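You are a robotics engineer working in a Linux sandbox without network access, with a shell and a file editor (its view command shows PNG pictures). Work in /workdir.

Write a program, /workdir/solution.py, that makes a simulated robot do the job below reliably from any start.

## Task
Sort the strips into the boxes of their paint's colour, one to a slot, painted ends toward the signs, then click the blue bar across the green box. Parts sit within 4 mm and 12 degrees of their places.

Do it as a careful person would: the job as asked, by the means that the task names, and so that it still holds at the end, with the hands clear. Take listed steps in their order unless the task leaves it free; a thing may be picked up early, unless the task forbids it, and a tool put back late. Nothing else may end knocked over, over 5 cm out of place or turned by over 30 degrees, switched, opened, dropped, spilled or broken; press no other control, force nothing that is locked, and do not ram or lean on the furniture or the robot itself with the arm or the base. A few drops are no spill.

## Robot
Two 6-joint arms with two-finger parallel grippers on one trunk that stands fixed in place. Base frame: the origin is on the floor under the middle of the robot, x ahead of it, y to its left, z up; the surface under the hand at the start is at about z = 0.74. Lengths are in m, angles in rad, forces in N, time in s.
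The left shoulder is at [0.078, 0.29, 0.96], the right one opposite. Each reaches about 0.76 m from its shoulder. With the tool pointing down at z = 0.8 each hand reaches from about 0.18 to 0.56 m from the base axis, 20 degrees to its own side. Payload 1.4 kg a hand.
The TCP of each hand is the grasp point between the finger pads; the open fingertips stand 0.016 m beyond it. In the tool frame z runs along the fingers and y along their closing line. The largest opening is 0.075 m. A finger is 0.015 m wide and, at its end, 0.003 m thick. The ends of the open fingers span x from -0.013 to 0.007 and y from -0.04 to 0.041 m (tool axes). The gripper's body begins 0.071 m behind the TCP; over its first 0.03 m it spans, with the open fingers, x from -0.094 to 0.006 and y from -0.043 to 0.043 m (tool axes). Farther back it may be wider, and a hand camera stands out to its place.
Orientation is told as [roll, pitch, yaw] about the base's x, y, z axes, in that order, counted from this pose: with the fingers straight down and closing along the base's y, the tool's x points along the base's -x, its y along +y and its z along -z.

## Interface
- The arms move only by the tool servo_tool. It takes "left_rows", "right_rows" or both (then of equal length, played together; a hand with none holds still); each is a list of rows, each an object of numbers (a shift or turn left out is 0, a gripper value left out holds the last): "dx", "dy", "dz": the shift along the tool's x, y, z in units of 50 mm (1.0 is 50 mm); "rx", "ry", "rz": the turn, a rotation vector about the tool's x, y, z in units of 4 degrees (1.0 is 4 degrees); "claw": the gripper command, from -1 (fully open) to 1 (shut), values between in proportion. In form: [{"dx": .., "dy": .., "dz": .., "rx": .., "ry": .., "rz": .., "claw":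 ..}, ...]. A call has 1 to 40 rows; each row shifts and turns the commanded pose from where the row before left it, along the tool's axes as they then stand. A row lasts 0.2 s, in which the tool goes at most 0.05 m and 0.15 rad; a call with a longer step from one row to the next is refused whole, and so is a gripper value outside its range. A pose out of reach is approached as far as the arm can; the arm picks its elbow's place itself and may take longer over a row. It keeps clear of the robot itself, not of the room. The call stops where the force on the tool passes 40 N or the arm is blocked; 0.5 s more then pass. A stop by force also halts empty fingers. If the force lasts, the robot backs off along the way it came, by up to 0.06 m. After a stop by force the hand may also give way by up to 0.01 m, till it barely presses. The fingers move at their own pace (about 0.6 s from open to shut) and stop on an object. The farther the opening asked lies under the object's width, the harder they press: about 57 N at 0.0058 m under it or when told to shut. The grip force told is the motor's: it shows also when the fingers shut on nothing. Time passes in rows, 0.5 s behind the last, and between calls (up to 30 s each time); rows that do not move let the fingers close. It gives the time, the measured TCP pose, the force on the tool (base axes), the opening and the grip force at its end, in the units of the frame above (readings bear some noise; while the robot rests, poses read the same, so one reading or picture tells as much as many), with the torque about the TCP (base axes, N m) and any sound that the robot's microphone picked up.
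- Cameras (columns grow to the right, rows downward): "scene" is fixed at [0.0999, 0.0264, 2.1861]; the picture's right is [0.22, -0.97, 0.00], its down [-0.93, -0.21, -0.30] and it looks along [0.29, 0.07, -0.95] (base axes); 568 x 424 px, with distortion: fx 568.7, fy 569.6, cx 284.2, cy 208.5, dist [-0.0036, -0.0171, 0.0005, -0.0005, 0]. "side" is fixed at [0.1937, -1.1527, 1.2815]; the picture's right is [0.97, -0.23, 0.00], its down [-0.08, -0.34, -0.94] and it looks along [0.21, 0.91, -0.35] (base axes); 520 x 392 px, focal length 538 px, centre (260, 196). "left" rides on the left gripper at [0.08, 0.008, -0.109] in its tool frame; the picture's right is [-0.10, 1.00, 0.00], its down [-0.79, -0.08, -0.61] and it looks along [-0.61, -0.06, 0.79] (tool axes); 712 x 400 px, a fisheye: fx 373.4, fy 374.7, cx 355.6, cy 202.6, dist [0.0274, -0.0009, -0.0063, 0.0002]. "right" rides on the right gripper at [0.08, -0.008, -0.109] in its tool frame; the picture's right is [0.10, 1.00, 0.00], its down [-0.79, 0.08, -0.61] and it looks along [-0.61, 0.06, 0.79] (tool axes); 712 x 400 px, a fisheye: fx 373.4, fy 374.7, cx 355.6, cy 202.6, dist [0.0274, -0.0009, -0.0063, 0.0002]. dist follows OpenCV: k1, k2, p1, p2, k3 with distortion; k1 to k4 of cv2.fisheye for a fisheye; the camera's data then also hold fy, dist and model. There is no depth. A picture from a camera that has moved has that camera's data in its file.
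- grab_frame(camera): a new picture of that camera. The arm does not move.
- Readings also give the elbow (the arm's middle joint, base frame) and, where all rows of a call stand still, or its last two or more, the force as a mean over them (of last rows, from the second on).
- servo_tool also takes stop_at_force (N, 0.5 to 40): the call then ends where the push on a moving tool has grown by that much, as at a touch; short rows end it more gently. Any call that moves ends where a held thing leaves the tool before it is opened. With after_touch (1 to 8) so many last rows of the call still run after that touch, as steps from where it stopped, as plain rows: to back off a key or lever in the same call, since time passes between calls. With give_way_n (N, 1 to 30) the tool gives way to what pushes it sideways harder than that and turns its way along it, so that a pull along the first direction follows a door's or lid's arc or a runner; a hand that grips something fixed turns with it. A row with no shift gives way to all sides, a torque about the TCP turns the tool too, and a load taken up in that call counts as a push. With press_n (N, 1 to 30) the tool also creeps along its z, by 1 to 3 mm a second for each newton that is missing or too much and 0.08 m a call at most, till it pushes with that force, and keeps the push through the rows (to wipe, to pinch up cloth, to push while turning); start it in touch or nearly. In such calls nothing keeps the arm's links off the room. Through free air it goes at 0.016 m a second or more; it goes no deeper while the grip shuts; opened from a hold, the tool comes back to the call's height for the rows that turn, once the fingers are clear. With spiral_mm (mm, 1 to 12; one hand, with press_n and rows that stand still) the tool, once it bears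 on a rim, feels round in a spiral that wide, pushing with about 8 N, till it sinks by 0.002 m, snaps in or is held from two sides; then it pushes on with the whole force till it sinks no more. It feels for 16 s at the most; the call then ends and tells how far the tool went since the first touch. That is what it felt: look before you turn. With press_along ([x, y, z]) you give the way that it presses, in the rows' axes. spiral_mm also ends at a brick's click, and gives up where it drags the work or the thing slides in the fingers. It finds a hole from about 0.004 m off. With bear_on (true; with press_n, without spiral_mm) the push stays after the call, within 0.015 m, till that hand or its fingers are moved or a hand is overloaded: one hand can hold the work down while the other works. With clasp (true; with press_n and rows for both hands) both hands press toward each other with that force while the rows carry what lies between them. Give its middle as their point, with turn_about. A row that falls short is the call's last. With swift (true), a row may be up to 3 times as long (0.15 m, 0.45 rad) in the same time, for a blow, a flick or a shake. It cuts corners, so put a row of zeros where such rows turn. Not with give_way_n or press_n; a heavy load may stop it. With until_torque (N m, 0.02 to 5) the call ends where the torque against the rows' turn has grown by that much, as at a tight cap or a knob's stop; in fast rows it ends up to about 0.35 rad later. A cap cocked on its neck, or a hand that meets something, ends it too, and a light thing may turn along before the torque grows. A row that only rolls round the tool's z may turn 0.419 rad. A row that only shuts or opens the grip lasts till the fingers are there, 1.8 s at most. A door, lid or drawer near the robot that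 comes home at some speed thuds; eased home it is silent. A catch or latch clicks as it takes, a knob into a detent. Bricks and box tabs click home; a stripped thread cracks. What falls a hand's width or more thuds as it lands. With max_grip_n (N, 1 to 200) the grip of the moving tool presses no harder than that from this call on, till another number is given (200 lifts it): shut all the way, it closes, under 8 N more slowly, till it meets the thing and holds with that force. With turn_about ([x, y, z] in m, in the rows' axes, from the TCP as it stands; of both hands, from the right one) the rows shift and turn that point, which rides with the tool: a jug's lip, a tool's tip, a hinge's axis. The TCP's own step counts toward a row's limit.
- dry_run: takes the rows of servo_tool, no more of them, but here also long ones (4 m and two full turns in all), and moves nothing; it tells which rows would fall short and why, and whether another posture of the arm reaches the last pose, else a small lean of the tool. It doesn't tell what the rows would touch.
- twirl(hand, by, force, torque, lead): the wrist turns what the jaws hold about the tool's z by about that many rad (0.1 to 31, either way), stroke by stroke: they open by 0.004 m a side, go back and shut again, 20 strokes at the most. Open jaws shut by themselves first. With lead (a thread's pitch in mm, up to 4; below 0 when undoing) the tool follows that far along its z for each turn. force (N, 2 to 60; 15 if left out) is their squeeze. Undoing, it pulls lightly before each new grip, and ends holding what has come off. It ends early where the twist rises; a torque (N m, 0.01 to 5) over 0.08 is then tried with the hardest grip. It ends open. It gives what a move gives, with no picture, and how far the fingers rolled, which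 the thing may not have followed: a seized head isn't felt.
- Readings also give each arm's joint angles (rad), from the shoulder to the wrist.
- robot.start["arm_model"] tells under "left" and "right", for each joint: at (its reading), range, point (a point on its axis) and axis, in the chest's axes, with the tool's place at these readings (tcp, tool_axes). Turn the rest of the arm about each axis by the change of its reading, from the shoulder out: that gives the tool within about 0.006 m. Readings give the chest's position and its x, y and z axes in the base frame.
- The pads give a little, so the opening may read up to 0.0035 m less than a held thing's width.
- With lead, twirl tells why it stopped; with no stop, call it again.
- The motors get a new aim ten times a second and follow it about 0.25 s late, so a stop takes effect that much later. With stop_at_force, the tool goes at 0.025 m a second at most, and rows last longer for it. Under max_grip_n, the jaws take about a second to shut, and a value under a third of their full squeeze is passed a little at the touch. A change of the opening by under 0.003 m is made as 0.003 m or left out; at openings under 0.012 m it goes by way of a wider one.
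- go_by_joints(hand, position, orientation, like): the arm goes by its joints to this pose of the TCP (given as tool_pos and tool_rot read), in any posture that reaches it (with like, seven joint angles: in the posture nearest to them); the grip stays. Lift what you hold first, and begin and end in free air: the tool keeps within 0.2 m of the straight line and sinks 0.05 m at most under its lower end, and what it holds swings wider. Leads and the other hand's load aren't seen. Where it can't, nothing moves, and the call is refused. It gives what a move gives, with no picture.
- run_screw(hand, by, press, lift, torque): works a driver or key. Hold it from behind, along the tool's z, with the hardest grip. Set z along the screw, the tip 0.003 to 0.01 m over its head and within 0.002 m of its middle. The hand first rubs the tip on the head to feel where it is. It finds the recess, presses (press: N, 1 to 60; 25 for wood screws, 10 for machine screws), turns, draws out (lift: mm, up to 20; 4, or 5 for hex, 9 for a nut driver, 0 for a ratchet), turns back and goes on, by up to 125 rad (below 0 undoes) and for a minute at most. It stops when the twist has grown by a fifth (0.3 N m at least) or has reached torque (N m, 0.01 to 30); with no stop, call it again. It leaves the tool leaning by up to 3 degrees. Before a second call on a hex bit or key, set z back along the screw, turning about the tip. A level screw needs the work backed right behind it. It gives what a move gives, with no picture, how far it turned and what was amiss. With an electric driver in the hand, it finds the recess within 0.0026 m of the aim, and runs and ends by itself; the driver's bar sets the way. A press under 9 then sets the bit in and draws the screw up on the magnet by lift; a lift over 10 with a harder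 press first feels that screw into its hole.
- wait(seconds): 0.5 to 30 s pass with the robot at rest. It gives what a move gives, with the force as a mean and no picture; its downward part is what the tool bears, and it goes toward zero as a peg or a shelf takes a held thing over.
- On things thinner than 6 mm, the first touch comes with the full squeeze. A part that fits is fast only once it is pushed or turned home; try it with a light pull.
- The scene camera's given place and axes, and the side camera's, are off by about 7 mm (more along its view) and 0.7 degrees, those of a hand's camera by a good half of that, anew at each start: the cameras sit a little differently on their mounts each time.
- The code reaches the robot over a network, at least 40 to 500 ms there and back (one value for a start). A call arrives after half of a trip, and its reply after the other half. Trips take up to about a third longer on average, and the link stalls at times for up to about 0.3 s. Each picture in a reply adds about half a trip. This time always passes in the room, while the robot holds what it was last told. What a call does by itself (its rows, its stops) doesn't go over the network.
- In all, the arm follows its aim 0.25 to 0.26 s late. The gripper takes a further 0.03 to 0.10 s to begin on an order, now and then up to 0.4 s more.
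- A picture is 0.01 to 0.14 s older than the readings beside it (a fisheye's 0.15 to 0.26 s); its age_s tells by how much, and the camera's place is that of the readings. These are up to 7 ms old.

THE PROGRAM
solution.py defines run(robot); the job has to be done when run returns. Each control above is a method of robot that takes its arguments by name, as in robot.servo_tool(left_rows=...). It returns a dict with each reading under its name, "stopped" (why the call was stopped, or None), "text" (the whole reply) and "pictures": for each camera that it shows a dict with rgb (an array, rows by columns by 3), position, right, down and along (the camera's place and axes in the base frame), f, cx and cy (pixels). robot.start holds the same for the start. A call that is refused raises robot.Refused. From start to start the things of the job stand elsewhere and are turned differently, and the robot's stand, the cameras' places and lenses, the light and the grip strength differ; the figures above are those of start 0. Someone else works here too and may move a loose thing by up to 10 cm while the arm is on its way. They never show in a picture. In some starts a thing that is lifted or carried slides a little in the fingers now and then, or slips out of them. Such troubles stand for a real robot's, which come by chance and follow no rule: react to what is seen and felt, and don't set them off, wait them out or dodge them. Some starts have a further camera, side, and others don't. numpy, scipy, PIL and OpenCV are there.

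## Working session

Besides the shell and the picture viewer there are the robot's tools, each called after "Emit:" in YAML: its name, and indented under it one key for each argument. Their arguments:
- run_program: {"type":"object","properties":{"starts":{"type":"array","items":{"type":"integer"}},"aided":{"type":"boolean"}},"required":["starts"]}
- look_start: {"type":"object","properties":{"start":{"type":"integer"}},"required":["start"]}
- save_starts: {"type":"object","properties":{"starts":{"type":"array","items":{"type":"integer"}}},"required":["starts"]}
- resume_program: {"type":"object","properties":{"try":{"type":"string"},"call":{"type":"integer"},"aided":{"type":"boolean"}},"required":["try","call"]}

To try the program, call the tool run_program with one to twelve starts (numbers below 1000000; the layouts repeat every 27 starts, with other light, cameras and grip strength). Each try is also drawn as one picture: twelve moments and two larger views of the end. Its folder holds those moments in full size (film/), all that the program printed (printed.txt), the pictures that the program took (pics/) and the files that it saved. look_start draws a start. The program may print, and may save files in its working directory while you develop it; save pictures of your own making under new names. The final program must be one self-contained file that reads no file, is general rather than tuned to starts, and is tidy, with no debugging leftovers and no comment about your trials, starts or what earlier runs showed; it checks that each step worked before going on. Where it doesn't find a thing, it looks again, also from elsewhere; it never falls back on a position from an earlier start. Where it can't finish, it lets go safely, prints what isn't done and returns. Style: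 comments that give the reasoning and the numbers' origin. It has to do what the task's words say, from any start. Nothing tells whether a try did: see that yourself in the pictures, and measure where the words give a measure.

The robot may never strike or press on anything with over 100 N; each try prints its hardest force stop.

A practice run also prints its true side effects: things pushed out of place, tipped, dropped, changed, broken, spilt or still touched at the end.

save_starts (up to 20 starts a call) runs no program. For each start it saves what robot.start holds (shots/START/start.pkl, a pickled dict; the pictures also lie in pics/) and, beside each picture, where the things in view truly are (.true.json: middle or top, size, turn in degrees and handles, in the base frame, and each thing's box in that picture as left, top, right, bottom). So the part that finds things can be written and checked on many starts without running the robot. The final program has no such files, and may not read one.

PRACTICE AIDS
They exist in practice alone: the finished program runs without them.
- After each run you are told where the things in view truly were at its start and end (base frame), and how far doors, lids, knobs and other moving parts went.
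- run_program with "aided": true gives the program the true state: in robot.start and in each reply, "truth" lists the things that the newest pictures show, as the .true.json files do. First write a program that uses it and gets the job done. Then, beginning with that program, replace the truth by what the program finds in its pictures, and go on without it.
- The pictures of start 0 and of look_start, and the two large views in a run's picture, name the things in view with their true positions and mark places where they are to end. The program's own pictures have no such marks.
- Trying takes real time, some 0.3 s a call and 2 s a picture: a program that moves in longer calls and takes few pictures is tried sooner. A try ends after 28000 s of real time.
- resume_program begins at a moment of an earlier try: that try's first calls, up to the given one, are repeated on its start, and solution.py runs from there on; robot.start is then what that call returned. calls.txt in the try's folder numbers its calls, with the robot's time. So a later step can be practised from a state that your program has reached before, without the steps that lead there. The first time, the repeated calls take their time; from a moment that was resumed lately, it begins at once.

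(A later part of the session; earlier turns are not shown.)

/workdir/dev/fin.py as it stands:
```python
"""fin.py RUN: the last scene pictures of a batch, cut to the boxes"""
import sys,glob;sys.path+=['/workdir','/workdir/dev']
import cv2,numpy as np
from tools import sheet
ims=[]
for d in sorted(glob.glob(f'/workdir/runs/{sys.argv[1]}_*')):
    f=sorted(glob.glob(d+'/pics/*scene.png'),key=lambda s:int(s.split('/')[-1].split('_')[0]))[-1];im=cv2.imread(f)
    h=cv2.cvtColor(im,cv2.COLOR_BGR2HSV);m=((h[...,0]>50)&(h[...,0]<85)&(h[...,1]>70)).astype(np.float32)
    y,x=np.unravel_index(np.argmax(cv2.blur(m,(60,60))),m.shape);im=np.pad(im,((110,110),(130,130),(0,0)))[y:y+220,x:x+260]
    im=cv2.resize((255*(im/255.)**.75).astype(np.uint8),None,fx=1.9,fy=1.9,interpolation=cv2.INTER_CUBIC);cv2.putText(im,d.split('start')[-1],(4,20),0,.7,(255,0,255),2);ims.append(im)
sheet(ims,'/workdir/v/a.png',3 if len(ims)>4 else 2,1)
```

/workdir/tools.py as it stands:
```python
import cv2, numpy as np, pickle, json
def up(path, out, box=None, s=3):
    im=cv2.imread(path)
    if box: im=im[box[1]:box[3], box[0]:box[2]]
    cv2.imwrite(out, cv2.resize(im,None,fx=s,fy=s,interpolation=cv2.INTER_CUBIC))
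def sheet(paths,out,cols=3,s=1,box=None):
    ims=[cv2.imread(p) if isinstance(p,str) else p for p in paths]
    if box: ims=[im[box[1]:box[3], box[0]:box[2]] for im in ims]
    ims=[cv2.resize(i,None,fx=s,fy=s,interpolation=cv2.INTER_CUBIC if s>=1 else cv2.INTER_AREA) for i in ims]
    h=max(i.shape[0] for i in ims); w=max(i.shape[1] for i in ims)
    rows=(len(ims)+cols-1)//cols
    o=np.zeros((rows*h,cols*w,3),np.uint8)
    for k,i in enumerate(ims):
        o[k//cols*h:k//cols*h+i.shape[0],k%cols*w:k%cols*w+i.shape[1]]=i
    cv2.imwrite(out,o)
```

```bash
cd /workdir; sed -n 1002,1500p solution.py
```

```text
        self.grip(0)


# ---------------------------------------------------------------------------------- the table

RACK_SEEN = 0.88  # a fit that is one slot off finds up to 0.85 of a rack's edges
BAR_OPENING = 35 * MM  # 4 mm to each side of the beam's diagonal


class Table:
    """What stands where, and the moves that strips and bar have in common."""

    def __init__(self, robot):
        self.robot = robot
        self.arms = [Arm(robot, "left"), Arm(robot, "right")]
        self.working = None
        self.sightings = []  # (arm, joint angles, pose seen from the tool, whether of the boxes)
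        self.boxes = {}  # the boxes' pose as each arm last saw it
        self.rack = {}  # the pose of each arm's rack
        self.fixtures = [(BASE, BODY_BULK)]  # poses and blocks of other things in the way
        self.waiting = {}  # for each arm: y of a rack slot -> (colour, painted end points ahead)
        self.placed = []  # y of the box slots that are filled

    @property
    def holder(self):
        return next((arm for arm in self.arms if arm.held is not None), None)

    def park(self, arm):
        """High at its own side: out of the other arm's way and of the scene camera's."""
        arm.rise()
        arm.travel(shift(0.25, 0.46 * arm.side, 0.98) @ DOWN, opening=WIDE_OPEN, rest=1)

    def use(self, arm):
        """One arm works at a time (or none), the other is parked."""
        if self.working not in (None, arm):
            self.park(self.working)
        self.working = arm

    def back_off(self):
        """After a step that went wrong: straight up, slowly.  A stop halts the fingers too, so
        first they shut on what they are to hold, or get clear of what they are not."""
        arm = self.working
        if arm is not None:
            with suppress(Trouble):
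                arm.grip(min(arm.opening + 5 * MM, WIDE_OPEN) if arm.held is None else 0)
            with suppress(Trouble):
                arm.rise(speed=0.06)

    # ------------------------------------------------------------------------------ finding

    def survey(self):
        for arm in self.arms:
            self.park(arm)
        for arm in self.arms[::-1]:
            self.find_boxes(arm)
            self.find_rack(arm)
        colours = [colour for rack in self.waiting.values() for colour, _ in rack.values()]
        if any(colours.count(colour) > count for colour, (_, count) in BOXES.items()):
            raise Trouble("there are more strips of one colour than slots")

    def overviews(self, arm):
        """Pictures of the table, as many as are asked for: from the scene camera, then from the
        hand held high and turned to either side, ahead and toward the robot."""
        self.use(None)
        view = View(self.robot.grab_frame(camera="scene")["pictures"]["scene"])
        if self.sightings:
            # Its given pose is off by 20 mm on the table; the known boxes mend that to 4 mm.
            boxes = self.boxes[self.sightings[-1][0]]
            seen, share = fit(view, boxes_shape(), boxes, spread([20, 20, 12], [FIXED, FIXED, 0.7]))
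            if share > 0.6:
                view.camera = boxes @ inverse(seen) @ view.camera
        yield view
        self.use(arm)
        for x, y, z, yaw, tilt in ((0.38, 0.25, 1.02, 0.2, 0.45), (0.38, 0.15, 1.02, -0.4, 0.45),
                                   (0.46, 0.3, 1.02, 0, 0.45), (0.3, 0.12, 0.9, -0.5, -0.2)):
            arm.travel(shift(x, y * arm.side, z) @ turn(yaw=yaw * arm.side) @ tilted(tilt))
            yield arm.look()

    def look_from(self, arm, frame, back, aside, height, yaw=0.0):
        """Look at a thing from this place in its frame, or the nearest one in easy reach."""
        self.use(arm)
        for nearer, tilt in product(np.arange(0, 0.4, 0.01), (20, 25, 30, 35)):
            tool = (frame @ shift(0, aside, height) @ turn(yaw=yaw) @ shift(-back - nearer)
                    @ tilted(tilt * DEG))
            if arm.ease(tool) > 0.12:
                arm.rise()
                arm.travel(tool, opening=WIDE_OPEN)
                return arm.look()
        raise Trouble("a thing lies out of sight")

    def find_boxes(self, arm):
        """Spot the boxes, which are screwed down facing the robot, and measure them from two
        places.  A right fit finds 0.8 of their edges or more, a wrong one under 0.45."""
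        yaws, area = np.arange(-12, 13, 3) * DEG, (0.2, 0.9, -0.5, 0.5)
        for overview in self.overviews(arm):
            boxes, score = spot(overview, BOX_PATCHES, 25, yaws, area)
            boxes = self.boxes[arm] = raised(boxes, BOX_FOOT * MM)
            if score < 0.15:
                continue
            # The dark fingers show best against the boxes.
            view = self.look_from(arm, boxes, 0.07, 0.02 * arm.side, 0.11, -0.5 * arm.side)
            if not arm.find_mount(view):
                continue
            first, first_share = search(view, boxes_shape(), boxes, 0.8)
            sighting = (arm, arm.angles, inverse(arm.tool) @ first, True)
            view = self.look_from(arm, boxes, 0.06, 0.15 * arm.side, 0.09)
            second, share = search(view, boxes_shape(), first, 0.8)
            if min(first_share, share) > 0.7:
                self.sightings += [sighting, (arm, arm.angles, inverse(arm.tool) @ second, True)]
                return self.calibrate()
        raise Trouble("the boxes are not found")

    def find_rack(self, arm):
        """Find the rack on the arm's side of the boxes and, the first time, read its paint."""
        shape = rack_shape(self.waiting.get(arm, RACK_SLOTS))
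        area = (0.2, 0.8, *sorted([self.boxes[arm][1, 3] + 0.1 * arm.side, 0.8 * arm.side]))
        for overview in self.overviews(arm):
            rack, score = spot(overview, RACK_PATCHES, 15, np.arange(-45, 45, 3) * DEG, area)
            rack = rack @ shift(15 * MM)  # the brown base reaches farther back than ahead
            if score < 0.1:
                continue
            sightings, paint = [], 0
            # From several places, since a finger hides some strips in each picture.
            for aside, height in ((0, 0.14), (-0.022, 0.10), (0.022, 0.10), (0, 0.10)):
                view = self.look_from(arm, rack, 0.05, aside, height)
                rack, share = search(view, shape, rack, 0.92)
                if share > RACK_SEEN:
                    sightings.append((arm, arm.angles, inverse(arm.tool) @ rack, False))
                    paint = paint + paint_seen(view, rack)
            if len(sightings) < 2:
                continue
            if arm not in self.waiting:
                # In every slot one colour and end has to win by far.
                second, first = np.sort(paint.reshape(len(RACK_SLOTS), -1))[:, -2:].T
                if (first < 3 * second + 4).any():
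                    continue
                self.waiting[arm] = dict(zip(RACK_SLOTS, map(paint_named, paint)))
            self.sightings += sightings
            return self.calibrate()
        raise Trouble(f"the {arm.name} rack is not found")

    def find_board(self):
        """The instruction board stands somewhere behind the boxes, and is only to be avoided.  A
        right fit finds 0.8 of its edges or more."""
        arm, doubt = self.arms[0], spread([20, 20, 4], [FIXED, FIXED, 3])
        places = [levelled(self.boxes[arm], TABLE) @ shift(x, y) @ turn(yaw=yaw) for x, y, yaw
                  in product((0.13, 0.18, 0.23), np.arange(-0.2, 0.21, 0.04), (-0.15, 0, 0.15))]
        for view in self.overviews(arm):
            board, share = best_of(fit(view, board_shape(), place, doubt) for place in places)
            if share > 0.75:
                self.fixtures.append((board, BOARD_BULK))
                for arm in self.arms:  # at the height of travel its face lies 45 mm farther
                    arm.farthest = carry(board, BOARD_BULK[0] * [0, 1, 0])[:, 0].min()
                return

    def calibrate(self):
        """Find the joint offsets with which the boxes keep one place and all things lie level.

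        Each miss counts by what is to be expected: 0.04 rad for an offset, 20 mm for the boxes'
        first place, 1 to 1.5 mm and 0.25 degrees for a sighting.
        """
        boxes = levelled(next(iter(self.boxes.values())), TABLE + BOX_FOOT * MM)

        def misses(values):
            fixed = boxes @ shift(*values[12:14]) @ turn(yaw=values[14])
            parts = [values[:12] / 0.04, values[12:] / 0.02]
            for arm, angles, relative, is_boxes in self.sightings:
                offsets = values[:12].reshape(2, 6)[self.arms.index(arm)]
                seen = tool_for(angles + offsets, arm.side) @ relative
                if is_boxes:
                    parts.append(to_step(inverse(fixed) @ seen) / spread(1.5, 0.25))
                else:
                    parts.append([(seen[2, 3] - TABLE) / MM, *seen[:2, 2] / (0.25 * DEG)])
            return np.concatenate(parts)

        result = least_squares(misses, np.zeros(15), loss="soft_l1")
        for arm, offsets in zip(self.arms, result.x[:12].reshape(2, 6)):
            arm.offsets = offsets
        for arm, angles, relative, is_boxes in self.sightings:
            seen = tool_for(angles + arm.offsets, arm.side) @ relative
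            (self.boxes if is_boxes else self.rack)[arm] = seen

    def see_boxes(self, arm, view):
        """Measure the boxes anew: the arm's error changes by millimetres with its posture."""
        for doubt in (spread(4, 0.8), spread(8, 1.5)):
            boxes, share = fit(view, boxes_shape(self.placed), self.boxes[arm], doubt)
            if share > 0.6:
                self.boxes[arm] = boxes
                return boxes
        raise Trouble("the boxes are not seen")

    def see_rack(self, arm, view):
        """As see_boxes.  A rack may have been moved, so a jump needs a surer fit."""
        shape, last = rack_shape(self.waiting[arm]), self.rack[arm]
        rack, share = best_in_row(view, shape, fit(view, shape, last, spread(4, 0.8)))
        if share < (RACK_SEEN if np.linalg.norm((rack - last)[:3, 3]) > 8 * MM else 0.6):
            raise Trouble("a rack is not where it was")
        self.rack[arm] = rack
        return rack

    # ------------------------------------------------------------------------------ handling

    def obstacles(self, arm, margin=0.0):
        """The poses and blocks of all that is in the way."""
        things = [(self.boxes[arm], BOX_BULK), *self.fixtures,
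                  *((rack, RACK_BULK) for rack in self.rack.values())]
        return [(frame, bulk + [[-margin], [margin]]) for frame, bulk in things]

    def room(self, arm, points):
        """How far each point lies from the nearest obstacle."""
        return np.min([clearance(frame, bulk, points) for frame, bulk in self.obstacles(arm)], 0)

    def hand_room(self, arm, tool, opening=35 * MM):
        """The hand's clearance; only the fingers may come near the table."""
        centres, radii = hand_balls(tool, opening)
        over_table = (centres[..., 2] - radii - TABLE)[..., -len(PALM_BALLS):]
        return np.minimum((self.room(arm, centres) - radii).min(-1), over_table.min(-1))

    def reach_for(self, arm, thing, grip, see, opening, hover):
        """Bring the open fingers round a thing, after lining them up just above it.

        see(view, guess) finds the thing's pose.  Returns that pose and the last view.
        """
        self.use(arm)
        arm.rise()
        arm.travel(raised(withdrawn(thing, grip, hover), 20 * MM), opening=opening, rest=0)
        points, along = [TIP, TIP - [0.04, 0, 0]], thing @ turn(roll=np.arcsin(grip[2, 1]))
        # The slack is along the thing, across it and in depth.  Across, the fingers have 4 mm.
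        for height, slack in ((hover, np.array([8, 2.5, 8]) * MM), (0, np.array([3, 1.3, 2]) * MM)):
            for _ in range(4):
                goal = withdrawn(thing, grip, height)
                if arm.ease(goal) < -0.045:  # the reserve of reach is used up
                    raise Trouble("a thing lies out of reach")
                arm.approach(goal)
                arm.settle(goal, points, slack, along, tries=3)
                view = arm.look()
                thing = see(view, thing)
                miss = abs(arm.miss(withdrawn(thing, grip, height), points, along))
                if (miss < slack).all():
                    break
            if miss[:, 1].max() > 4 * MM:
                raise Trouble("the fingers do not line up")
        return thing, view

    def free_place(self, grips, height):
        """The best pose for a thing on the bare table before the boxes, where each of these arms
        can have its grip on it.

        The least of its margins counts: the arms' ease, the thing's room beyond 25 mm and the
        hands' room beyond 8 mm.  1 mm of room is worth 0.012 and 0.02 rad.
        """
        boxes, best = self.boxes[self.holder], (None, 0)
        edge = boxes[0, 3] - 0.34  # the table's near edge, as the scene camera shows it
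        for x, y, yaw in product(np.arange(-0.26, -0.13, 0.02), np.arange(-0.3, 0.31, 0.03),
                                 np.arange(0, 360, 15) * DEG):
            place = shift(boxes[0, 3] + x, boxes[1, 3] + y, TABLE + height) @ turn(yaw=yaw)
            points = carry(place, BAR_LINE)
            merit = 12 * (min(*self.room(self.holder, points), *points[:, 0] - edge) - 25 * MM)
            for arm, grip in grips:
                if merit > best[1]:
                    tool = place @ grip
                    merit = min(merit, arm.ease(tool), arm.ease(raised(tool, 80 * MM)),
                                20 * (self.hand_room(arm, tool) - 8 * MM))
            if merit > best[1]:
                best = (place, merit)
        if best[0] is None:
            raise Trouble("there is no free place on the table")
        return best[0]

    def put_down(self, taker, grip):
        """Set what is held on the table for taker and its grip, and say where it stands."""
        arm = self.holder
        # The fingers read 11 mm at most on a strip, and 15 mm or more on the bar.
        height = BAR_MIDDLE if arm.opening > 13 * MM else STRIP_MIDDLE
        holding, width = inverse(arm.held), arm.opening
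        place = self.free_place([(arm, holding), (taker, grip)], height * MM)
        tool = place @ holding
        self.use(arm)
        arm.lift()
        arm.travel(raised(tool, 25 * MM), rest=0)
        arm.move(raised(tool, 4 * MM), speed=0.05, rest=1)
        arm.touch_down(10, 24 * MM)  # so firm that a slanting thing swings flat
        stands, arm.held = arm.tool @ arm.held, None
        # Fingers that are 2 mm away on each side keep a wobbling strip from tipping over.
        arm.grip(width + 5 * MM)
        arm.grip(max(24 * MM, width + 10 * MM))
        arm.move(withdrawn(stands, holding, 25 * MM), speed=0.05, rest=0)
        return levelled(stands, place[2, 3])

    def plan_passing(self, giver, taker, held):
        """A long thing's pose in the air, and the taker's grip on the half that is free.

        The least of the margins counts: the arms' ease, also when they draw back, the hands' room,
        and how far each wrist keeps to its own side.  Of those beyond 0.3 rad, the lowest is taken.
        """
        turns = np.array([turn(*np.multiply(angles, DEG)) for angles in
                          product(range(0, 360, 15), range(-30, 31, 15), range(0, 360, 15))])
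        grips = hold(-40 * MM, 5 * MM, 20 * DEG), HALF_TURN @ hold(50 * MM, 5 * MM, 25 * DEG)
        best = (0, None, None)
        for z, x, y, grip in product((0.9, 0.95, 1, 1.05), (0.36, 0.41, 0.46), (0, -0.05, 0.05),
                                     grips):
            places = shift(x, y, z) @ turns
            merits = np.full(len(places), 0.3)
            for (arm, holding), back in product(((giver, inverse(held)), (taker, grip)), (0, 0.06)):
                tools = places @ holding @ shift(z=-back)
                wrists = (tools @ [*-WRIST_TO_TCP, 1])[:, 1] - y
                merits = np.min([merits, arm.ease(tools), 5 * arm.side * wrists], 0)
                places, tools, merits = (each[merits > best[0]] for each in (places, tools, merits))
                merits = np.minimum(merits, 10 * self.hand_room(arm, tools))
            if merits.max(initial=0) > best[0]:
                best = (merits.max(), places[merits.argmax()], grip)
        if best[1] is None:
            raise Trouble("it cannot be passed from hand to hand")
        return best[1:]

    def pass_on(self, tipping, see, shut):
        """Pass a thing that was taken up tipped over to the other hand, which takes it from its
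        top.  That is done in the air, since a hand can't lie flat on the table.

        tipping is its pose, told from where it would stand.  see is as in reach_for, and
        shut(arm, pose) closes the fingers on it.
        """
        giver, taker = self.arms if self.holder is self.arms[0] else self.arms[::-1]
        held = giver.held @ tipping
        thing, grip = self.plan_passing(giver, taker, held)
        giver.travel(thing @ inverse(held))
        self.working = empty = taker
        try:
            thing, _ = self.reach_for(taker, giver.tool @ held, grip, see, BAR_OPENING, 40 * MM)
            shut(taker, thing)
            self.working = empty = giver
        finally:  # one hand lets go and draws back; it is the next to be parked
            empty.held = None
            empty.grip(BAR_OPENING)
            empty.move(empty.tool @ shift(z=-0.06), speed=0.05, rest=0)


# ---------------------------------------------------------------------------------- the strips

LEAST_TILT = 20 * DEG  # from here on the camera sees both combs
MOST_TILT = 39 * DEG  # the camera then hangs 20 mm above the fingertips
STRIP_OPENING = 14 * MM  # in a comb the neighbours stand 21 mm away, and a finger is 7 mm thick


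def strip_grip(tilt):
    """The fingertips reach to 1 mm above the strip's lower edge, between its middle and the near
    comb: from there the camera has the near end in view."""
    return hold(32 * MM, 5 * MM, tilt)


def least_tilt(arm, strip):
    """Leaning the fingers ahead lengthens the arm's reach."""
    for tilt in np.arange(LEAST_TILT, MOST_TILT, 2 * DEG):
        if arm.ease(strip @ strip_grip(tilt)) > 0:
            return tilt
    return np.inf


class Strips:
    def __init__(self, table):
        self.table = table

    def sort(self):
        """In the order of the instruction board.  Strips that face the wrong way come last in each
        rack: they get the inner slots, where the other arm may be the better one."""
        waiting = self.table.waiting
        for colour, arm, ahead in product(BOXES, self.table.arms, (True, False)):
            for slot in [y for y, paint in waiting[arm].items() if paint == (colour, ahead)]:
                self.sort_one(arm, slot)

    def sort_one(self, arm, rack_slot):
        table = self.table
        colour, ahead = table.waiting[arm][rack_slot]
        slot = max((y for y in BOX_SLOTS[colour] if y not in table.placed),
                   key=lambda y: y * arm.side)
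        above = shift(0, slot * MM, (RIM + 12) * MM)
        tilts = {other: least_tilt(other, table.boxes[other] @ above) for other in table.arms}
        # Passing a strip over is worth 14 degrees of tilt, unless it has to be put down anyway.
        passing = (14 if ahead else 1) * DEG
        placer = min(tilts, key=lambda other: tilts[other] + passing * (other is not arm))
        if tilts[placer] > MOST_TILT:
            raise Trouble(f"a {colour} slot is out of reach")
        grip, ready = strip_grip(tilts[placer]), ahead and placer is arm
        self.pick(arm, rack_slot, tilts[placer] if ready else LEAST_TILT)
        reason = "it cannot be gripped as its slot demands"
        for _ in range(12):
            try:
                if not ready:
                    # Standing the strip on the table and taking it anew turns it round, passes it
                    # to the other arm, or mends a grip that has slid.
                    ready = self.take_up(self.stand(placer, grip), placer, grip)
                if ready:
                    self.place(placer, slot)
                    table.placed.append(slot)
                    return
            except Trouble as trouble:
                reason, ready = str(trouble), False
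                table.back_off()
        raise Trouble(f"a {colour} strip does not get into its slot ({reason})")

    def pick(self, arm, slot, tilt):
        """Take a strip out of the arm's rack."""
        table = self.table
        colour, ahead = table.waiting[arm][slot]
        in_rack = shift(0, slot * MM, RACK_SEAT * MM)

        def see(view, _):
            return table.see_rack(arm, view) @ in_rack

        for _ in range(4):
            strip = table.rack[arm] @ in_rack
            grip = strip_grip(min(max(tilt, least_tilt(arm, strip)), MOST_TILT))
            try:
                strip, view = table.reach_for(arm, strip, grip, see, STRIP_OPENING, 20 * MM)
                self.take(arm, view, strip, NO_TURN if ahead else HALF_TURN)
                del table.waiting[arm][slot]
                return
            except Trouble:
                arm.held = None
                arm.grip(STRIP_OPENING)
                table.find_rack(arm)
        raise Trouble(f"a {colour} strip cannot be taken from its rack")

    def take(self, arm, view, strip, facing):
        """Shut the fingers on the strip that this view shows between them.  facing turns the
        pose's x, which points away from the hand, toward the paint."""
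        if facing is NO_TURN:  # a strip has a few millimetres of play in its rack
            strip = strip @ shift(near_end(view, strip))
        arm.shut_on(strip @ facing)

    def stand(self, placer, grip):
        """Get the strip to stand on the bare table, whether it is held or lost, and say where."""
        if not self.table.holder:
            strip, patches = self.find(placer)
            if patches is STRIP_PATCHES:
                return strip
            self.turn_up(strip)
        return self.table.put_down(placer, grip)

    def find(self, arm):
        """Look for a strip on the bare table: its pose, and whether it matches the pattern of one
        that stands or lies flat.  It scores 0.4 or more, clutter under 0.2."""
        table = self.table
        area = (0.15, table.boxes[arm][0, 3] + 0.12, -0.6, 0.7)
        for view in table.overviews(arm):
            view.screens = table.obstacles(arm, 8 * MM)
            for patches, top in ((STRIP_PATCHES, 2 * STRIP_MIDDLE), (FLAT_PATCHES, 2 * STRIP_SIDE)):
                strip, score = spot(view, patches, top, ANY_YAW, area)
                if score > 0.28:
                    return raised(strip, STRIP_MIDDLE * MM), patches
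        raise Trouble("it is not found")

    def way_to_take(self, strip, grips, *preferred):
        """The first grip, arm and pose with which a strip on the table can be reached."""
        ways = product(grips, self.table.arms, (strip, strip @ HALF_TURN))
        for grip, arm, facing in (*preferred, *ways):
            if arm.ease(facing @ grip) > 0 and self.table.hand_room(arm, facing @ grip) > 5 * MM:
                return grip, arm, facing
        raise Trouble("it lies out of reach")

    def turn_up(self, flat):
        """Pinch a flat strip by its edges, and let the other hand take it by its faces.  Upright
        fingers meet most of those edges."""
        def see(view, guess):
            strip, share = fit(view, flat_shape(), levelled(guess, flat[2, 3]),
                               spread([8, 6, 2], [FIXED, FIXED, 2]))
            if share < 0.6:
                raise Trouble("it does not lie where it was")
            return strip

        def see_line(view, guess):
            return fit(view, strip_shape(), guess, spread([FIXED, 3, FIXED], [FIXED, FIXED, 1]))[0]

        table = self.table
        grip, arm, strip = self.way_to_take(flat, [
            hold(45 * MM, STRIP_MIDDLE * MM, tilt * DEG) for tilt in (0, 10, 20, 30)])
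        strip, _ = table.reach_for(arm, strip, raised(grip, 5 * MM), see, 24 * MM, 18 * MM)
        arm.touch_down(4)
        arm.shut_on(levelled(strip, carry(arm.tool, TIP)[2] + STRIP_MIDDLE * MM))
        arm.lift()
        tipping = shift(z=(STRIP_SIDE - STRIP_MIDDLE) * MM) @ turn(roll=90 * DEG)
        table.pass_on(tipping, see_line, Arm.shut_on)

    def take_up(self, standing, placer, wanted):
        """Take a strip from the table: with the grip that is wanted, or else in any way, so that
        it can be put in a better place.  Says whether it is held as wanted."""
        table, shape = self.table, strip_shape(ends=True)
        grips = [strip_grip(tilt * DEG) for tilt in (20, 30, 38, 10, 0)]
        grip, arm, strip = self.way_to_take(standing, grips, (wanted, placer, standing))

        def see(view, guess):
            """First its line, then its place on that line, then both.  An error in height shifts
            it lengthwise by two or three times as much, hence the several beginnings."""
            line, _ = fit(view, strip_shape(), levelled(guess, standing[2, 3]),
                          spread([FIXED, 7, FIXED], [FIXED, FIXED, 2]))
            rough, facing = lengthwise(view, line)
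            return best_of(fit(view, shape, rough @ shift(along * MM) @ facing,
                               spread([4, 1, 1.5], [0.1, 1, 0.5]))
                           for along in (0, -6, 6, -12))[0] @ facing
```

```bash
cd /workdir; sed -n 1500,2020p solution.py
```

```text
                           for along in (0, -6, 6, -12))[0] @ facing

        strip, _ = table.reach_for(arm, strip, raised(grip, 4 * MM), see, 30 * MM, 18 * MM)
        # Seen from above, a lone strip's height is uncertain.  Fingertips on the table settle it,
        # and its near end then tells where it stands lengthwise.
        arm.touch_down(4)
        view, tip = arm.look(), carry(arm.tool, TIP)
        strip, facing = lengthwise(view, levelled(strip, tip[2] + STRIP_MIDDLE * MM))
        for _ in range(3):
            strip = strip @ shift(z=carry(inverse(strip), tip)[2] + STRIP_MIDDLE * MM)
            if facing is NO_TURN:
                strip = strip @ shift(near_end(view, strip, 12))
            strip, share = refine(view, shape, strip @ facing, strip @ facing,
                                  spread([1, 2, 0.05], [0.1, 1, 1]))
            strip = strip @ facing
        if share < 0.7:
            raise Trouble("it is not between the fingers")
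        self.take(arm, view, strip, facing)
        return grip is wanted and facing is NO_TURN

    def see_held(self, arm, view):
        """Correct the held strip's pose: it twists a little as the pads take it.

        The camera looks along the strip, so it can't tell a slide from a swing between the pads.
        Both move the near end in the picture, though, and 1.3 mm is all that the box forgives.
        """
        strip, share = fit(view, strip_shape(), arm.tool @ arm.held,
                           spread([FIXED, 1, FIXED], [FIXED, FIXED, 0.8]))
        if share < 0.4 or abs(near_end(view, strip)) > 1.3 * MM:
            raise Trouble("it has moved in the fingers")
        arm.held = inverse(arm.tool) @ strip

    def place(self, arm, slot):
        """Put the held strip into a slot.

        The box is only 4 mm longer than the strip.  So the near end, which the camera sees, dips
        in first, well clear of its wall; then the strip draws back to that wall, which leaves the
        same room for the far end.  Sloping by 3.5 degrees, that end stays 10 mm higher till then.
        """
        table = self.table

        def at(x, height, slope=3.5 * DEG):
            """The tool with the strip x mm ahead, and its near lower corner at this height."""
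            corner = shift(-HALF_STRIP * MM, 0, -STRIP_MIDDLE * MM)
            return (table.boxes[arm] @ shift((x - HALF_STRIP) * MM, slot * MM, height * MM)
                    @ turn(pitch=-slope) @ inverse(corner) @ inverse(arm.held))

        def look():
            view = arm.look()
            table.see_boxes(arm, view)
            self.see_held(arm, view)

        def miss(*where):
            """The strip's misses at the near and the far comb."""
            return arm.miss(at(*where), carry(arm.held, COMBS), table.boxes[arm])

        down = BOX_SEAT - STRIP_MIDDLE
        arm.lift()
        arm.travel(at(-25, SIGN + 12), rest=0)
        arm.move(at(-4, RIM + 10), speed=0.07)
        for _ in range(3):
            look()
            arm.move(at(2.3, RIM + 4), speed=0.04)
            arm.settle(at(2.3, RIM + 4), carry(arm.held, COMBS), np.array([1.2, 2, 2]) * MM)
            arm.move(at(2.3, RIM - 4), at(-1.5, RIM - 6), speed=0.025, free=False)
            for _ in range(6):  # just above the combs, whose mouths catch 2 mm to either side
                look()
                off = miss(-1.5, RIM - 6)
                if (abs(off[:, 1]) < 1 * MM).all() and off[0, 0] < 1.2 * MM:
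                    break
                arm.move(at(-1.5, RIM - 6), speed=0.03, free=arm.force[2] < 3)
            arm.move(at(-1.5, down + 6), at(-1, down - 0.5, 0), speed=0.02, free=False)
            table.see_boxes(arm, arm.look())
            if miss(-1, down, 0)[0, 2] < 4.5 * MM:  # in a slot's mouth it would hang 5 to 9 mm high
                return self.release(arm, slot)
            arm.move(raised(arm.tool, 10 * MM), at(0, RIM + 8), speed=0.04)
        raise Trouble("it does not go in")

    def release(self, arm, slot):
        """Let go and check from aside, where a strip that is not down in both combs shows off its
        line.  Such a strip is taken again."""
        arm.relax()
        tool, held, arm.held = arm.tool, arm.held, None
        arm.grip(STRIP_OPENING - 2 * MM)
        arm.move(raised(tool, 25 * MM), speed=0.05, rest=0)
        for aside in (40, -40):
            arm.move(shift(0, aside * arm.side * MM, 50 * MM) @ tool, speed=0.1)
            view = arm.look()
            with suppress(Trouble):
                seat = self.table.see_boxes(arm, view) @ shift(0, slot * MM, BOX_SEAT * MM)
                if Crossings(view, strip_shape(), seat, 3).share(1.5) > 0.75:
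                    return
        arm.move(raised(tool, 30 * MM), tool, speed=0.04, free=False)
        arm.held = held
        arm.grip(0)
        raise Trouble("it is not seated")


# ---------------------------------------------------------------------------------- the bar

BAR_SEEN = 0.55  # a right fit finds about 0.8 of its edges, a wrong one 0.2
# Ways to take the bar are ranked by a cost that counts degrees of roll, with surcharges for too
# little room or reach.  The worst that is tried has about 2 mm of room between hand and sign.
GOOD_COST, WORST_COST = 60, 130
LEGS = (BAR_MIDDLE - BEAM) * MM  # upside down, the beam lies lower by so much


def bar_grip(back, tilt, roll=0.0):
    """The fingertips go 6 mm past the beam's middle, or until the lower one is 1 mm above the
    table."""
    lower = BAR_OPENING / 2 + 2.5 * MM
    depth = min(6 * MM, ((BAR_MIDDLE - 1) * MM - lower * abs(np.sin(roll))) / np.cos(roll))
    return hold(back, depth, tilt, roll)


def roll_of(grips):
    return np.arcsin(abs(grips[..., 2, 1]))


def off_table(bar):
    return bar[2, 3] - TABLE - BAR_MIDDLE * MM


def shortfall(room, ease):
    """The millimetres of room short of 14, and of reach short of 5."""
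    return (14 - room / MM).clip(0), (5 - 100 * ease).clip(0)


class Bar:
    """It may stand behind the boxes, at the limit of reach; a tilted, rolled hand gets farthest."""

    def __init__(self, table):
        self.table = table
        self.tried = None  # the poses of bar and tool in the last attempt to take or drag it
        self.failed = []  # the tool's poses in the attempts that left it where it was
        self.believe(0)
        back, tilt, roll = np.array(list(product(
            (30, 45, 60, 70, 80, 88), (4, 12, 20, 26, 30, 33, 36, 39), range(-42, 43, 3)))).T
        self.grips = np.array(list(map(bar_grip, back * MM, tilt * DEG, roll * DEG)))
        self.hovers = np.array([withdrawn(BASE, grip, 20 * MM) for grip in self.grips])
        self.costs = abs(roll) + back / 8 + abs(tilt - 20) / 3
        # Poses of the tool with a shut fingertip on a point.  Leaning by over 45 degrees it reaches
        # farther, but the pad no longer touches, and the finger tends to slide.
        ways = np.array(list(product(range(-30, 31, 15), range(8, 66, 3), range(-105, 106, 15))))
        self.pokes = np.array([turn(yaw=aside) @ tilted(lean) @ turn(yaw=spin) @ shift(*-TIP)
                               for aside, lean, spin in ways * DEG])
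        self.slippery = ways[:, 1] > 45

    def believe(self, tipped):
        """Take the bar to lie in this way, until the next looks outvote it.  Its lead of 0.1 is
        more than the shares differ by chance when a sign hides most of the bar."""
        self.votes = {way: 0.1 * (way == tipped) for way in BAR_HEIGHTS}

    @property
    def tipped(self):
        """By how many degrees the bar lies tipped over; a slip or a drag can do that."""
        return max(self.votes, key=self.votes.get)

    @property
    def upside_down(self):
        return self.tipped == 180

    def catches(self, grips):
        """Whether the upper finger of a rolled hand gets down to the beam.  Upside down, 22 degrees
        leave it 3 mm of the beam's edge."""
        return roll_of(grips) < (22 if self.upside_down else 90) * DEG

    def install(self):
        """A bar that can't be gripped as its notches demand is first brought to a better place."""
        table = self.table
        table.find_board()
        placer, grip, roll = self.plan_laying()
        reason = "it cannot be brought within reach"
        for _ in range(30):
            try:
                if table.holder:
                    table.put_down(placer, grip)
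                bar = self.find()
                if self.tried and np.linalg.norm((self.tried[0] - bar)[:2, 3]) < 12 * MM:
                    self.failed.append(self.tried[1])
                facings = [facing for facing in (bar, bar @ HALF_TURN)
                           if placer.ease(facing @ grip) > 0 and self.setbacks(facing @ grip) < 2
                           and table.hand_room(placer, facing @ grip) > 8 * MM]
                if facings:
                    self.take(placer, facings[0], grip)
                else:
                    self.bring_nearer(bar)
                if self.tipped and table.holder:
                    self.turn_up()
                elif facings:
                    snaps = placer.snaps
                    self.lay(placer, roll)
                    return self.click(placer, snaps)
            except Trouble as trouble:
                reason = str(trouble)
                table.back_off()
        raise Trouble(f"the bar does not get into its place ({reason})")

    # ------------------------------------------------------------------------------ seeing

    def find(self):
        """From above, for the signs hide it from a hand.  That doesn't tell heights, so a bar that
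        touches something, and may have fallen onto it, gets a close look.  The bar scores 0.5 or
        more, its small drawings on the instruction board far less."""
        table, doubt = self.table, spread([5, 5, 0.1], [FIXED, FIXED, 3])
        self.believe(self.tipped)
        for view in (view for arm in table.arms for view in table.overviews(arm)):
            bar, score = spot(view, BAR_PATCHES, BAR_MIDDLE, ANY_YAW, (0.15, 0.95, -0.7, 0.8))
            bar, fits = raised(bar, BAR_MIDDLE * MM), []
            if score > 0.3 and table.room(table.arms[0], carry(bar, BAR_LINE)).min() < 11 * MM:
                fits.append(self.see_fallen(bar, view.camera[:3, 3] - bar[:3, 3]))
            fits.append(best_of(see_bar(view, bar, doubt, tipped) for tipped in BAR_HEIGHTS))
            for bar, share in fits:
                if share > BAR_SEEN:
                    return bar
        raise Trouble("it is not found")

    def see_fallen(self, spotted, sight):
        """Fit a bar that may slant, anywhere on this line of sight up to the signs' height."""
        arm = self.table.arms[int(spotted[1, 3] < 0)]
        view = self.table.look_from(arm, arm.facing(spotted), 0.09, 0, 0.14)
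        guesses = [shift(*sight / sight[2] * rise * MM) @ spotted @ turn(pitch=slant * DEG)
                   for rise in range(0, 49, 12) for slant in (-14, 0, 14)]
        return best_of(see_bar(view, guess, spread([5, 5, 6], [3, 6, 2]), tipped)
                       for guess, tipped in product(guesses, BAR_HEIGHTS))

    def see_lying(self, arm, view, found, last):
        """Measure the bar near where it was last seen, and more widely round where it was found:
        the arm's readings can be 9 mm and 2 degrees off.  Behind a sign, the last look stands."""
        view.screens = [(self.table.boxes[arm], BOX_BULK + [[-2 * MM], [2 * MM]])]
        if len(bar_shape().seen(view, last)) < 50:  # a sixth of its edges
            return last
        doubt = spread([3, 5, 2], [3, 1.5, 2] if off_table(found) > 5 * MM else [FIXED, 0.6, 2])
        fits = {tipped: best_of([see_bar(view, last, doubt, tipped),
                                 see_bar(view, found, 2 * doubt, tipped)]) for tipped in self.votes}
        # On a standing bar the other shapes find up to 0.8 as many edges as its own; on a tipped
        # one, whose legs show faintly, 0.9 or more.
        for tipped, (_, share) in fits.items():
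            self.votes[tipped] += share if tipped else 0.86 * share
        bar, share = fits[self.tipped]
        if share < BAR_SEEN:
            raise Trouble("it is not where it was")
        return bar

    def see_held(self, arm, view, doubt):
        """Correct the held bar's pose; if that fails, look farther, for it may have slid."""
        guess = arm.tool @ arm.held
        if arm.opening < (2 * BAR_SIDE + 0.5) * MM:  # the beam lies flat against the pads
            guess = guess @ turn(roll=np.arcsin(arm.held[1, 2]) * np.sign(arm.held[1, 1]))
        for widen in (1, 4):
            bar, share = see_bar(view, guess, widen * doubt, self.tipped)
            if share > 0.6:
                arm.held = inverse(arm.tool) @ bar
                return
        raise Trouble("it has moved in the fingers")

    # ------------------------------------------------------------------------------ fetching

    def bring_nearer(self, bar):
        """Take the bar up if there is a good grip, else drag it toward a place that has one."""
        cost, arm, facing, grip = self.best_grip(bar)
        drag = None
        if cost > GOOD_COST:  # dragging has to be clearly better, unless there is no grip at all
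            drag = self.best_drag(bar, cost - 10 if cost < WORST_COST else np.inf)
        if drag is not None:
            self.drag(bar, *drag)
        elif cost < WORST_COST:
            self.fetch(arm, facing, grip)
        else:
            raise Trouble("it lies out of reach")

    def setbacks(self, tools):
        """How often an attempt from a like pose has failed; another is then to get its turn."""
        return sum(abs(tools - failed).max((-2, -1)) < 0.15 for failed in self.failed)

    def best_grip(self, bar):
        """The best way to take the bar up: its cost, the arm, the bar's pose and the grip."""
        best = (np.inf, None, None, None)
        dip = np.clip(off_table(bar), 0, 15 * MM)  # the fingers may dip into a box that it lies on
        for arm, facing in product(self.table.arms, (bar, bar @ HALF_TURN)):
            ease = arm.ease(facing @ self.grips)
            near = np.flatnonzero((ease > -0.03) & self.catches(self.grips))
            tools = facing @ np.stack([self.grips[near], self.hovers[near]])
            room = self.table.hand_room(arm, raised(tools, dip)).min(0)
            tight, far = shortfall(room, ease[near])
            costs = self.costs[near] + 8 * tight + 4 * far + 30 * self.setbacks(tools[0])
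            if costs.min(initial=np.inf) < best[0]:
                best = (costs.min(), arm, facing, self.grips[near[costs.argmin()]])
        return best

    def best_drag(self, bar, limit):
        """The best drag that costs less than limit with the grip after it: the arm, the tool's
        first pose, a step of 20 mm and their number.  None if there is none.

        The bar is 24 mm high and 22 mm wide: drawn over 25 degrees off its length, it might tip.
        Upside down, it may be drawn in any direction.
        """
        table, goals, best = self.table, [], None
        widest = 84 if self.upside_down else 24
        for end, veer in product((0, 180), range(-widest, widest + 1, 12)):
            step = (bar @ turn(yaw=(end + veer) * DEG))[:3, 0] * 20 * MM
            for count in range(2, 17, 2):
                goal = shift(*count * step) @ bar
                if table.room(table.arms[0], carry(goal, BAR_LINE)).min() < (BAR_SIDE + 4) * MM:
                    break
                goals.append((self.best_grip(goal)[0] + 2 * count + abs(veer) / 4, step, count))
        for goal_cost, step, count in sorted(goals, key=lambda goal: goal[0])[:8]:
            if goal_cost < min(limit, WORST_COST):
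                cost, arm, start, count = self.best_stroke(bar, step, count)
                if goal_cost + cost < limit:
                    limit, best = goal_cost + cost, (arm, start, step, count)
        return best

    def best_stroke(self, bar, step, count):
        """The best way to draw the bar by up to so many steps: its cost, the arm, the tool's first
        pose and the number of steps.  A stroke that ends early costs more.

        A shut fingertip on its top reaches 50 mm farther than a grip, and fits between the signs.
        """
        best = (np.inf, None, None, 0)
        for arm, along in product(self.table.arms, np.arange(-80, 81, 20) * MM):
            tools = arm.facing(bar @ shift(along, 0, BEAM * MM)) @ self.pokes
            risks = 30.0 * self.slippery
            for done in range(count + 1):
                moved = shift(*done * step) @ tools
                ease, room = arm.ease(moved), self.table.hand_room(arm, moved, 0)
                tight, far = shortfall(room, ease)
                free = (ease > -0.03) & (room > 4 * MM)
                if not free.any():
                    break
                tools, risks = tools[free], np.maximum(risks, 5 * tight + 2 * far)[free]
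                costs = risks + 30 * self.setbacks(tools) + 15 * np.log(count / max(done, 1))
                if done >= 2 and costs.min() < best[0]:
                    best = (costs.min(), arm, tools[costs.argmin()], done)
        return best

    def drag(self, found, arm, start, step, count):
        """Draw the bar along the table.  It follows a finger that bears on it with 2 N or more."""
        self.tried = (found, start)
        self.table.use(arm)
        arm.travel(raised(start, 25 * MM), opening=0)
        bar = found
        for height in (14, 5):
            bar = self.see_lying(arm, arm.look(), found, bar)
            touch = raised(shift(*(bar - found)[:3, 3]) @ start,
                           height * MM - LEGS * self.upside_down)
            arm.move(touch, speed=0.04)
        arm.settle(touch, [TIP], 2 * MM)
        touch, bearing = raised(touch, -6 * MM), arm.bearing(3.5)
        arm.move(touch, speed=0.02, free=False, rest=0)
        arm.follow([touch], rest=3, free=False, bearing=bearing)
        for _ in range(count):
            last, touch = touch, shift(*step) @ touch
            arm.follow(between(last, touch, 7 * MM, 1), rest=1, free=False, bearing=bearing)
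            if (abs(arm.miss(touch, [TIP])) > np.array([15, 15, 8]) * MM).any():
                break  # the finger is caught, or has slid off
        arm.relax()
        arm.lift()

    def fetch(self, arm, bar, grip):
        """Take the bar up and see how it is held: nearer the shoulder, with no sign in the way,
        but no nearer than 0.35 m, where it would meet the robot's body."""
        self.take(arm, bar, grip)
        back = np.clip(np.linalg.norm(arm.from_shoulder(arm.tool)) - 0.35, 0, 0.13)
        arm.travel(arm.cleared(shift(*arm.facing(arm.tool)[:3, 0] * -back) @ arm.tool))
        self.see_held(arm, arm.look(), spread([4, 2, 2], [4, 2, 2]))

    def take(self, arm, found, grip):
        """Take the bar from the table.  A rolled hand holds the beam by two opposite edges.  These,
        or a beam that is upside down, lie so low that the fingers have to feel for the table."""
        def see(view, last):
            return self.see_lying(arm, view, found, last)

        self.tried = (found, found @ grip)
        bar, _ = self.table.reach_for(arm, found, raised(grip, 3 * MM), see, BAR_OPENING, 20 * MM)
        if not self.catches(grip):
            raise Trouble("it lies upside down")
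        if roll_of(grip) > 15 * DEG or self.upside_down:
            arm.press(5, way=(bar @ grip - withdrawn(bar, grip, 1))[:3, 3])
            bar = see(arm.look(), bar)
        self.close_on(arm, bar, self.tipped)
        arm.lift()
        arm.rise()
        self.tried, self.failed = None, []

    def close_on(self, arm, bar, tipped):
        """Not quite shut at first: if one finger misses its edge, the other one only nudges the bar
        by 4 mm.  On the beam the fingers read 1 mm under its width, or more."""
        width = 2 * (BEAM if tipped % 180 else BAR_SIDE) * MM
        arm.grip(width - 3.5 * MM, rest=4)
        if arm.opening < width - 2 * MM:
            arm.grip(BAR_OPENING)
            raise Trouble("the fingers have missed it")
        arm.shut_on(bar)

    def turn_up(self):
        """Right the tipped bar that is held."""
        def see(view, last):
            """The errors of both arms add up here."""
            bar, share = best_of(see_bar(view, last, widen * spread(4, 1.5)) for widen in (1, 3))
            if share < BAR_SEEN:
                raise Trouble("it has moved in the fingers")
            return bar

        self.table.pass_on(lying(self.tipped), see, lambda arm, bar: self.close_on(arm, bar, 0))
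        self.believe(0)

    # ------------------------------------------------------------------------------ fitting

    def seat(self, arm):
        """The bar's pose in the notches, with its x pointing away from this arm's side."""
        return self.table.boxes[arm] @ shift(z=BAR_SEAT * MM) @ turn(yaw=-arm.side * np.pi / 2)

    def plan_laying(self):
        """The arm, grip and roll with which the bar reaches its notches most nearly level.  Less
        weight goes to a grip near its middle, an upright hand and ease; a tie, to the left arm."""
        options = []
        for arm, back, tilt, roll in product(self.table.arms, (40, 55, 70), (22, 30, 36),
                                             range(-24, 25, 2)):
            grip = bar_grip(back * MM, tilt * DEG)
            tool = self.seat(arm) @ turn(roll * DEG) @ grip
            ease = min(arm.ease(tool), arm.ease(raised(tool, 20 * MM)))
            if ease > 0.03:
                cost = abs(roll) + back / 15 + tilt / 8 - 10 * min(ease, 0.3) - arm.side
                options.append((cost, arm, grip, roll * DEG))
        if not options:
            raise Trouble("the notches are out of reach")
        return min(options, key=lambda option: option[0])[1:]

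    def lay(self, arm, roll):
        """Lay the bar into the green box's notches.

        Its legs straddle the box with 2 mm of play.  So the near leg goes down first, clear of its
        wall, and is brought up against it.  The notches leave as little: a bar that has landed
        on the rim drops into them when the loosened fingers stroke it from side to side.
        """
        def at(x, height, slope=5 * DEG):
            """The tool with the bar's near end this far along and above its seat."""
            end = shift(-HALF_BAR * MM)
            return (self.seat(arm) @ shift(x * MM, 0, height * MM) @ end @ turn(roll, -slope)
                    @ inverse(end) @ inverse(arm.held))

        def look():
            """Measure bar and boxes, and say how far the near end lies above its seat."""
            view = arm.look()
            self.see_held(arm, view, spread([2, 1, 1], [2, 1, 1]))
            self.table.see_boxes(arm, view.without_blue())
            return carry(inverse(self.seat(arm)) @ arm.tool @ arm.held, BAR_ENDS[0])[2]

        arm.travel(at(0, 45), rest=0)
        arm.move(at(-3, 30), speed=0.05)
        look()
        for _ in range(3):
            arm.move(raised(arm.tool, max(0, (at(-3, 20) - arm.tool)[2, 3])), at(-3, 22),
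                     speed=0.05)
            look()
            arm.move(at(-3, 19), speed=0.04)  # the leg then hangs 4 mm above the rim
            arm.settle(at(-3, 19), carry(arm.held, BAR_ENDS), np.array([1.3, 2, 3]) * MM,
                       self.seat(arm))
            arm.move(at(-3, 0), speed=0.02, free=False)
            if look() < 5 * MM:  # a leg that stands on the wall holds it 7 mm up
                break
        arm.move(at(4.5, 1), at(4, 0, 0), speed=0.02, free=False)
        arm.relax()
        level, arm.held = at(1, 3, 0), None
        arm.grip(28 * MM)  # with 3 mm to each side, strokes of 5.5 mm move it by 2.5 mm
        across = self.seat(arm)[:3, 1] * 5.5 * MM
        arm.move(shift(*across) @ level, shift(*-across) @ level, level, speed=0.02, free=False)
        arm.grip(BAR_OPENING)
        arm.move(raised(arm.tool, 30 * MM), speed=0.05, rest=0)

    def click(self, arm, snaps):
        """Check that the bar lies in its notches, and press its middle with the shut fingertips
        until the arm has heard more than so many snaps.  It snaps at a reading of about 22 N."""
        def above(height, tilt):
            top = arm.facing(raised(self.seat(arm), (BEAM + height) * MM))
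            return top @ tilted(tilt * DEG) @ shift(*-TIP)

        tilt = next((tilt for tilt in range(20, 44, 2) if arm.ease(above(0, tilt)) > 0.1), 44)
        for _ in range(3):
            if arm.snaps > snaps:
                return
            arm.travel(above(60, tilt), opening=0, rest=4)
            view = arm.look()
            self.table.see_boxes(arm, view.without_blue())
            bar, share = see_bar(view, self.seat(arm), spread([1.5, 2, 3], [3, 1.5, 0.7]))
            off = carry(inverse(self.seat(arm)) @ bar, BAR_ENDS) - BAR_ENDS
            if share < BAR_SEEN or abs(off).max() > 4 * MM:  # on the rim it lies 7 mm too high
                raise Trouble("it does not lie in its notches")
            arm.move(above(8, tilt), speed=0.05)
            arm.settle(above(6, tilt), [TIP], 2 * MM)
            arm.press(28, 34 * MM, step=2 * MM)
            arm.relax()
            arm.move(above(30, tilt), speed=0.05, rest=0)
        if arm.snaps == snaps:
            raise Trouble("it does not snap in")


# ---------------------------------------------------------------------------------- the job

def run(robot):
    table = Table(robot)
    slots = sum(count for _, count in BOXES.values())
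    try:
        table.survey()
        Strips(table).sort()
        Bar(table).install()
        print(f"Done: {len(table.placed)} strips are in their slots and the bar has clicked in.")
    except (Trouble, robot.Refused) as trouble:
        left = slots - len(table.placed)
        sorting = f"sorting {left} of the {slots} strips and " if left else ""
        print(f"Not done: {sorting}clicking the bar in, because {trouble}.")
    # What is still held is set down on the table, and the hands go clear.
    for _ in range(3):
        with suppress(Trouble, robot.Refused):
            table.back_off()
            if table.holder:
                table.put_down(table.holder, inverse(table.holder.held))
            table.use(None)
            return
    print("An arm could not set down its load or go clear; it stays where it is.")
```

```bash
cd /workdir; cat dev/t_drop2.py; cat dev/s.sh; ls runs | tail -15; python dev/fin.py 056
```

```text
def drops(table, count, seed):
    rng = np.random.default_rng(seed)
    state = {'n': count}
    lay = Bar.lay
    def fake(self, arm, roll):
        if not state['n']:
            return lay(self, arm, roll)
        state['n'] -= 1; state['since'] = 0
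        for _ in range(500):
            frame = (table.boxes[arm] @ shift(rng.uniform(-0.13, 0.1), rng.uniform(-0.36, 0.36), rng.uniform(0.09, 0.13))
                     @ turn(yaw=rng.uniform(-np.pi, np.pi)) @ turn(rng.uniform(-0.6, 0.6)))
            tool = arm.cleared(frame @ inverse(arm.held))
            if arm.ease(tool) > 0.15 and table.room(arm, carry(levelled(frame, TABLE + 0.016), BAR_LINE)).min() < 0: break
        arm.travel(tool)
        arm.held = None
        note('DROP', frame[:3, 3] * 1000)
        arm.grip(50 * MM)
        self.believe(0)
        raise Trouble('dropped on purpose')
    Bar.lay = fake
    for k in range(count + 1):
        try:
            Bar(table).install(); print('installed', state['n']); break
        except Trouble as t:
            print('gave up at', _Proxy.npic, t, state['n']); 
            if k: break
    table.back_off(); table.use(None)


def run(robot):
    table = Table(robot); table.survey(); Strips(table).sort()
    drops(table, 3, int(robot.start["left_tool_pos"][0] * 1e5))
#!/bin/bash
# summary of a batch
for d in /workdir/runs/$1_*; do echo "== $(basename $d) seated $(grep -c '] seated' $d/notes.txt) min $(grep '] seated' $d/notes.txt | awk '{print $4}' | sort -n | head -1) ups $(grep -c '> take_up' $d/notes.txt) pics $(tail -1 $d/notes.txt | cut -d']' -f1)] $(grep -c 'heard snap' $d/notes.txt) snap"; grep -E 'TROUBLE|STOP|SOUND|Error' $d/notes.txt | grep -v 'heard snap' | tr -s ' ' | cut -c1-120 | head -${2:-10}; done
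055_start571
055_start573
055_start578
056_start579
056_start580
056_start581
056_start582
056_start583
056_start584
056_start585
056_start586
056_start587
056_start588
056_start589
056_start590
```

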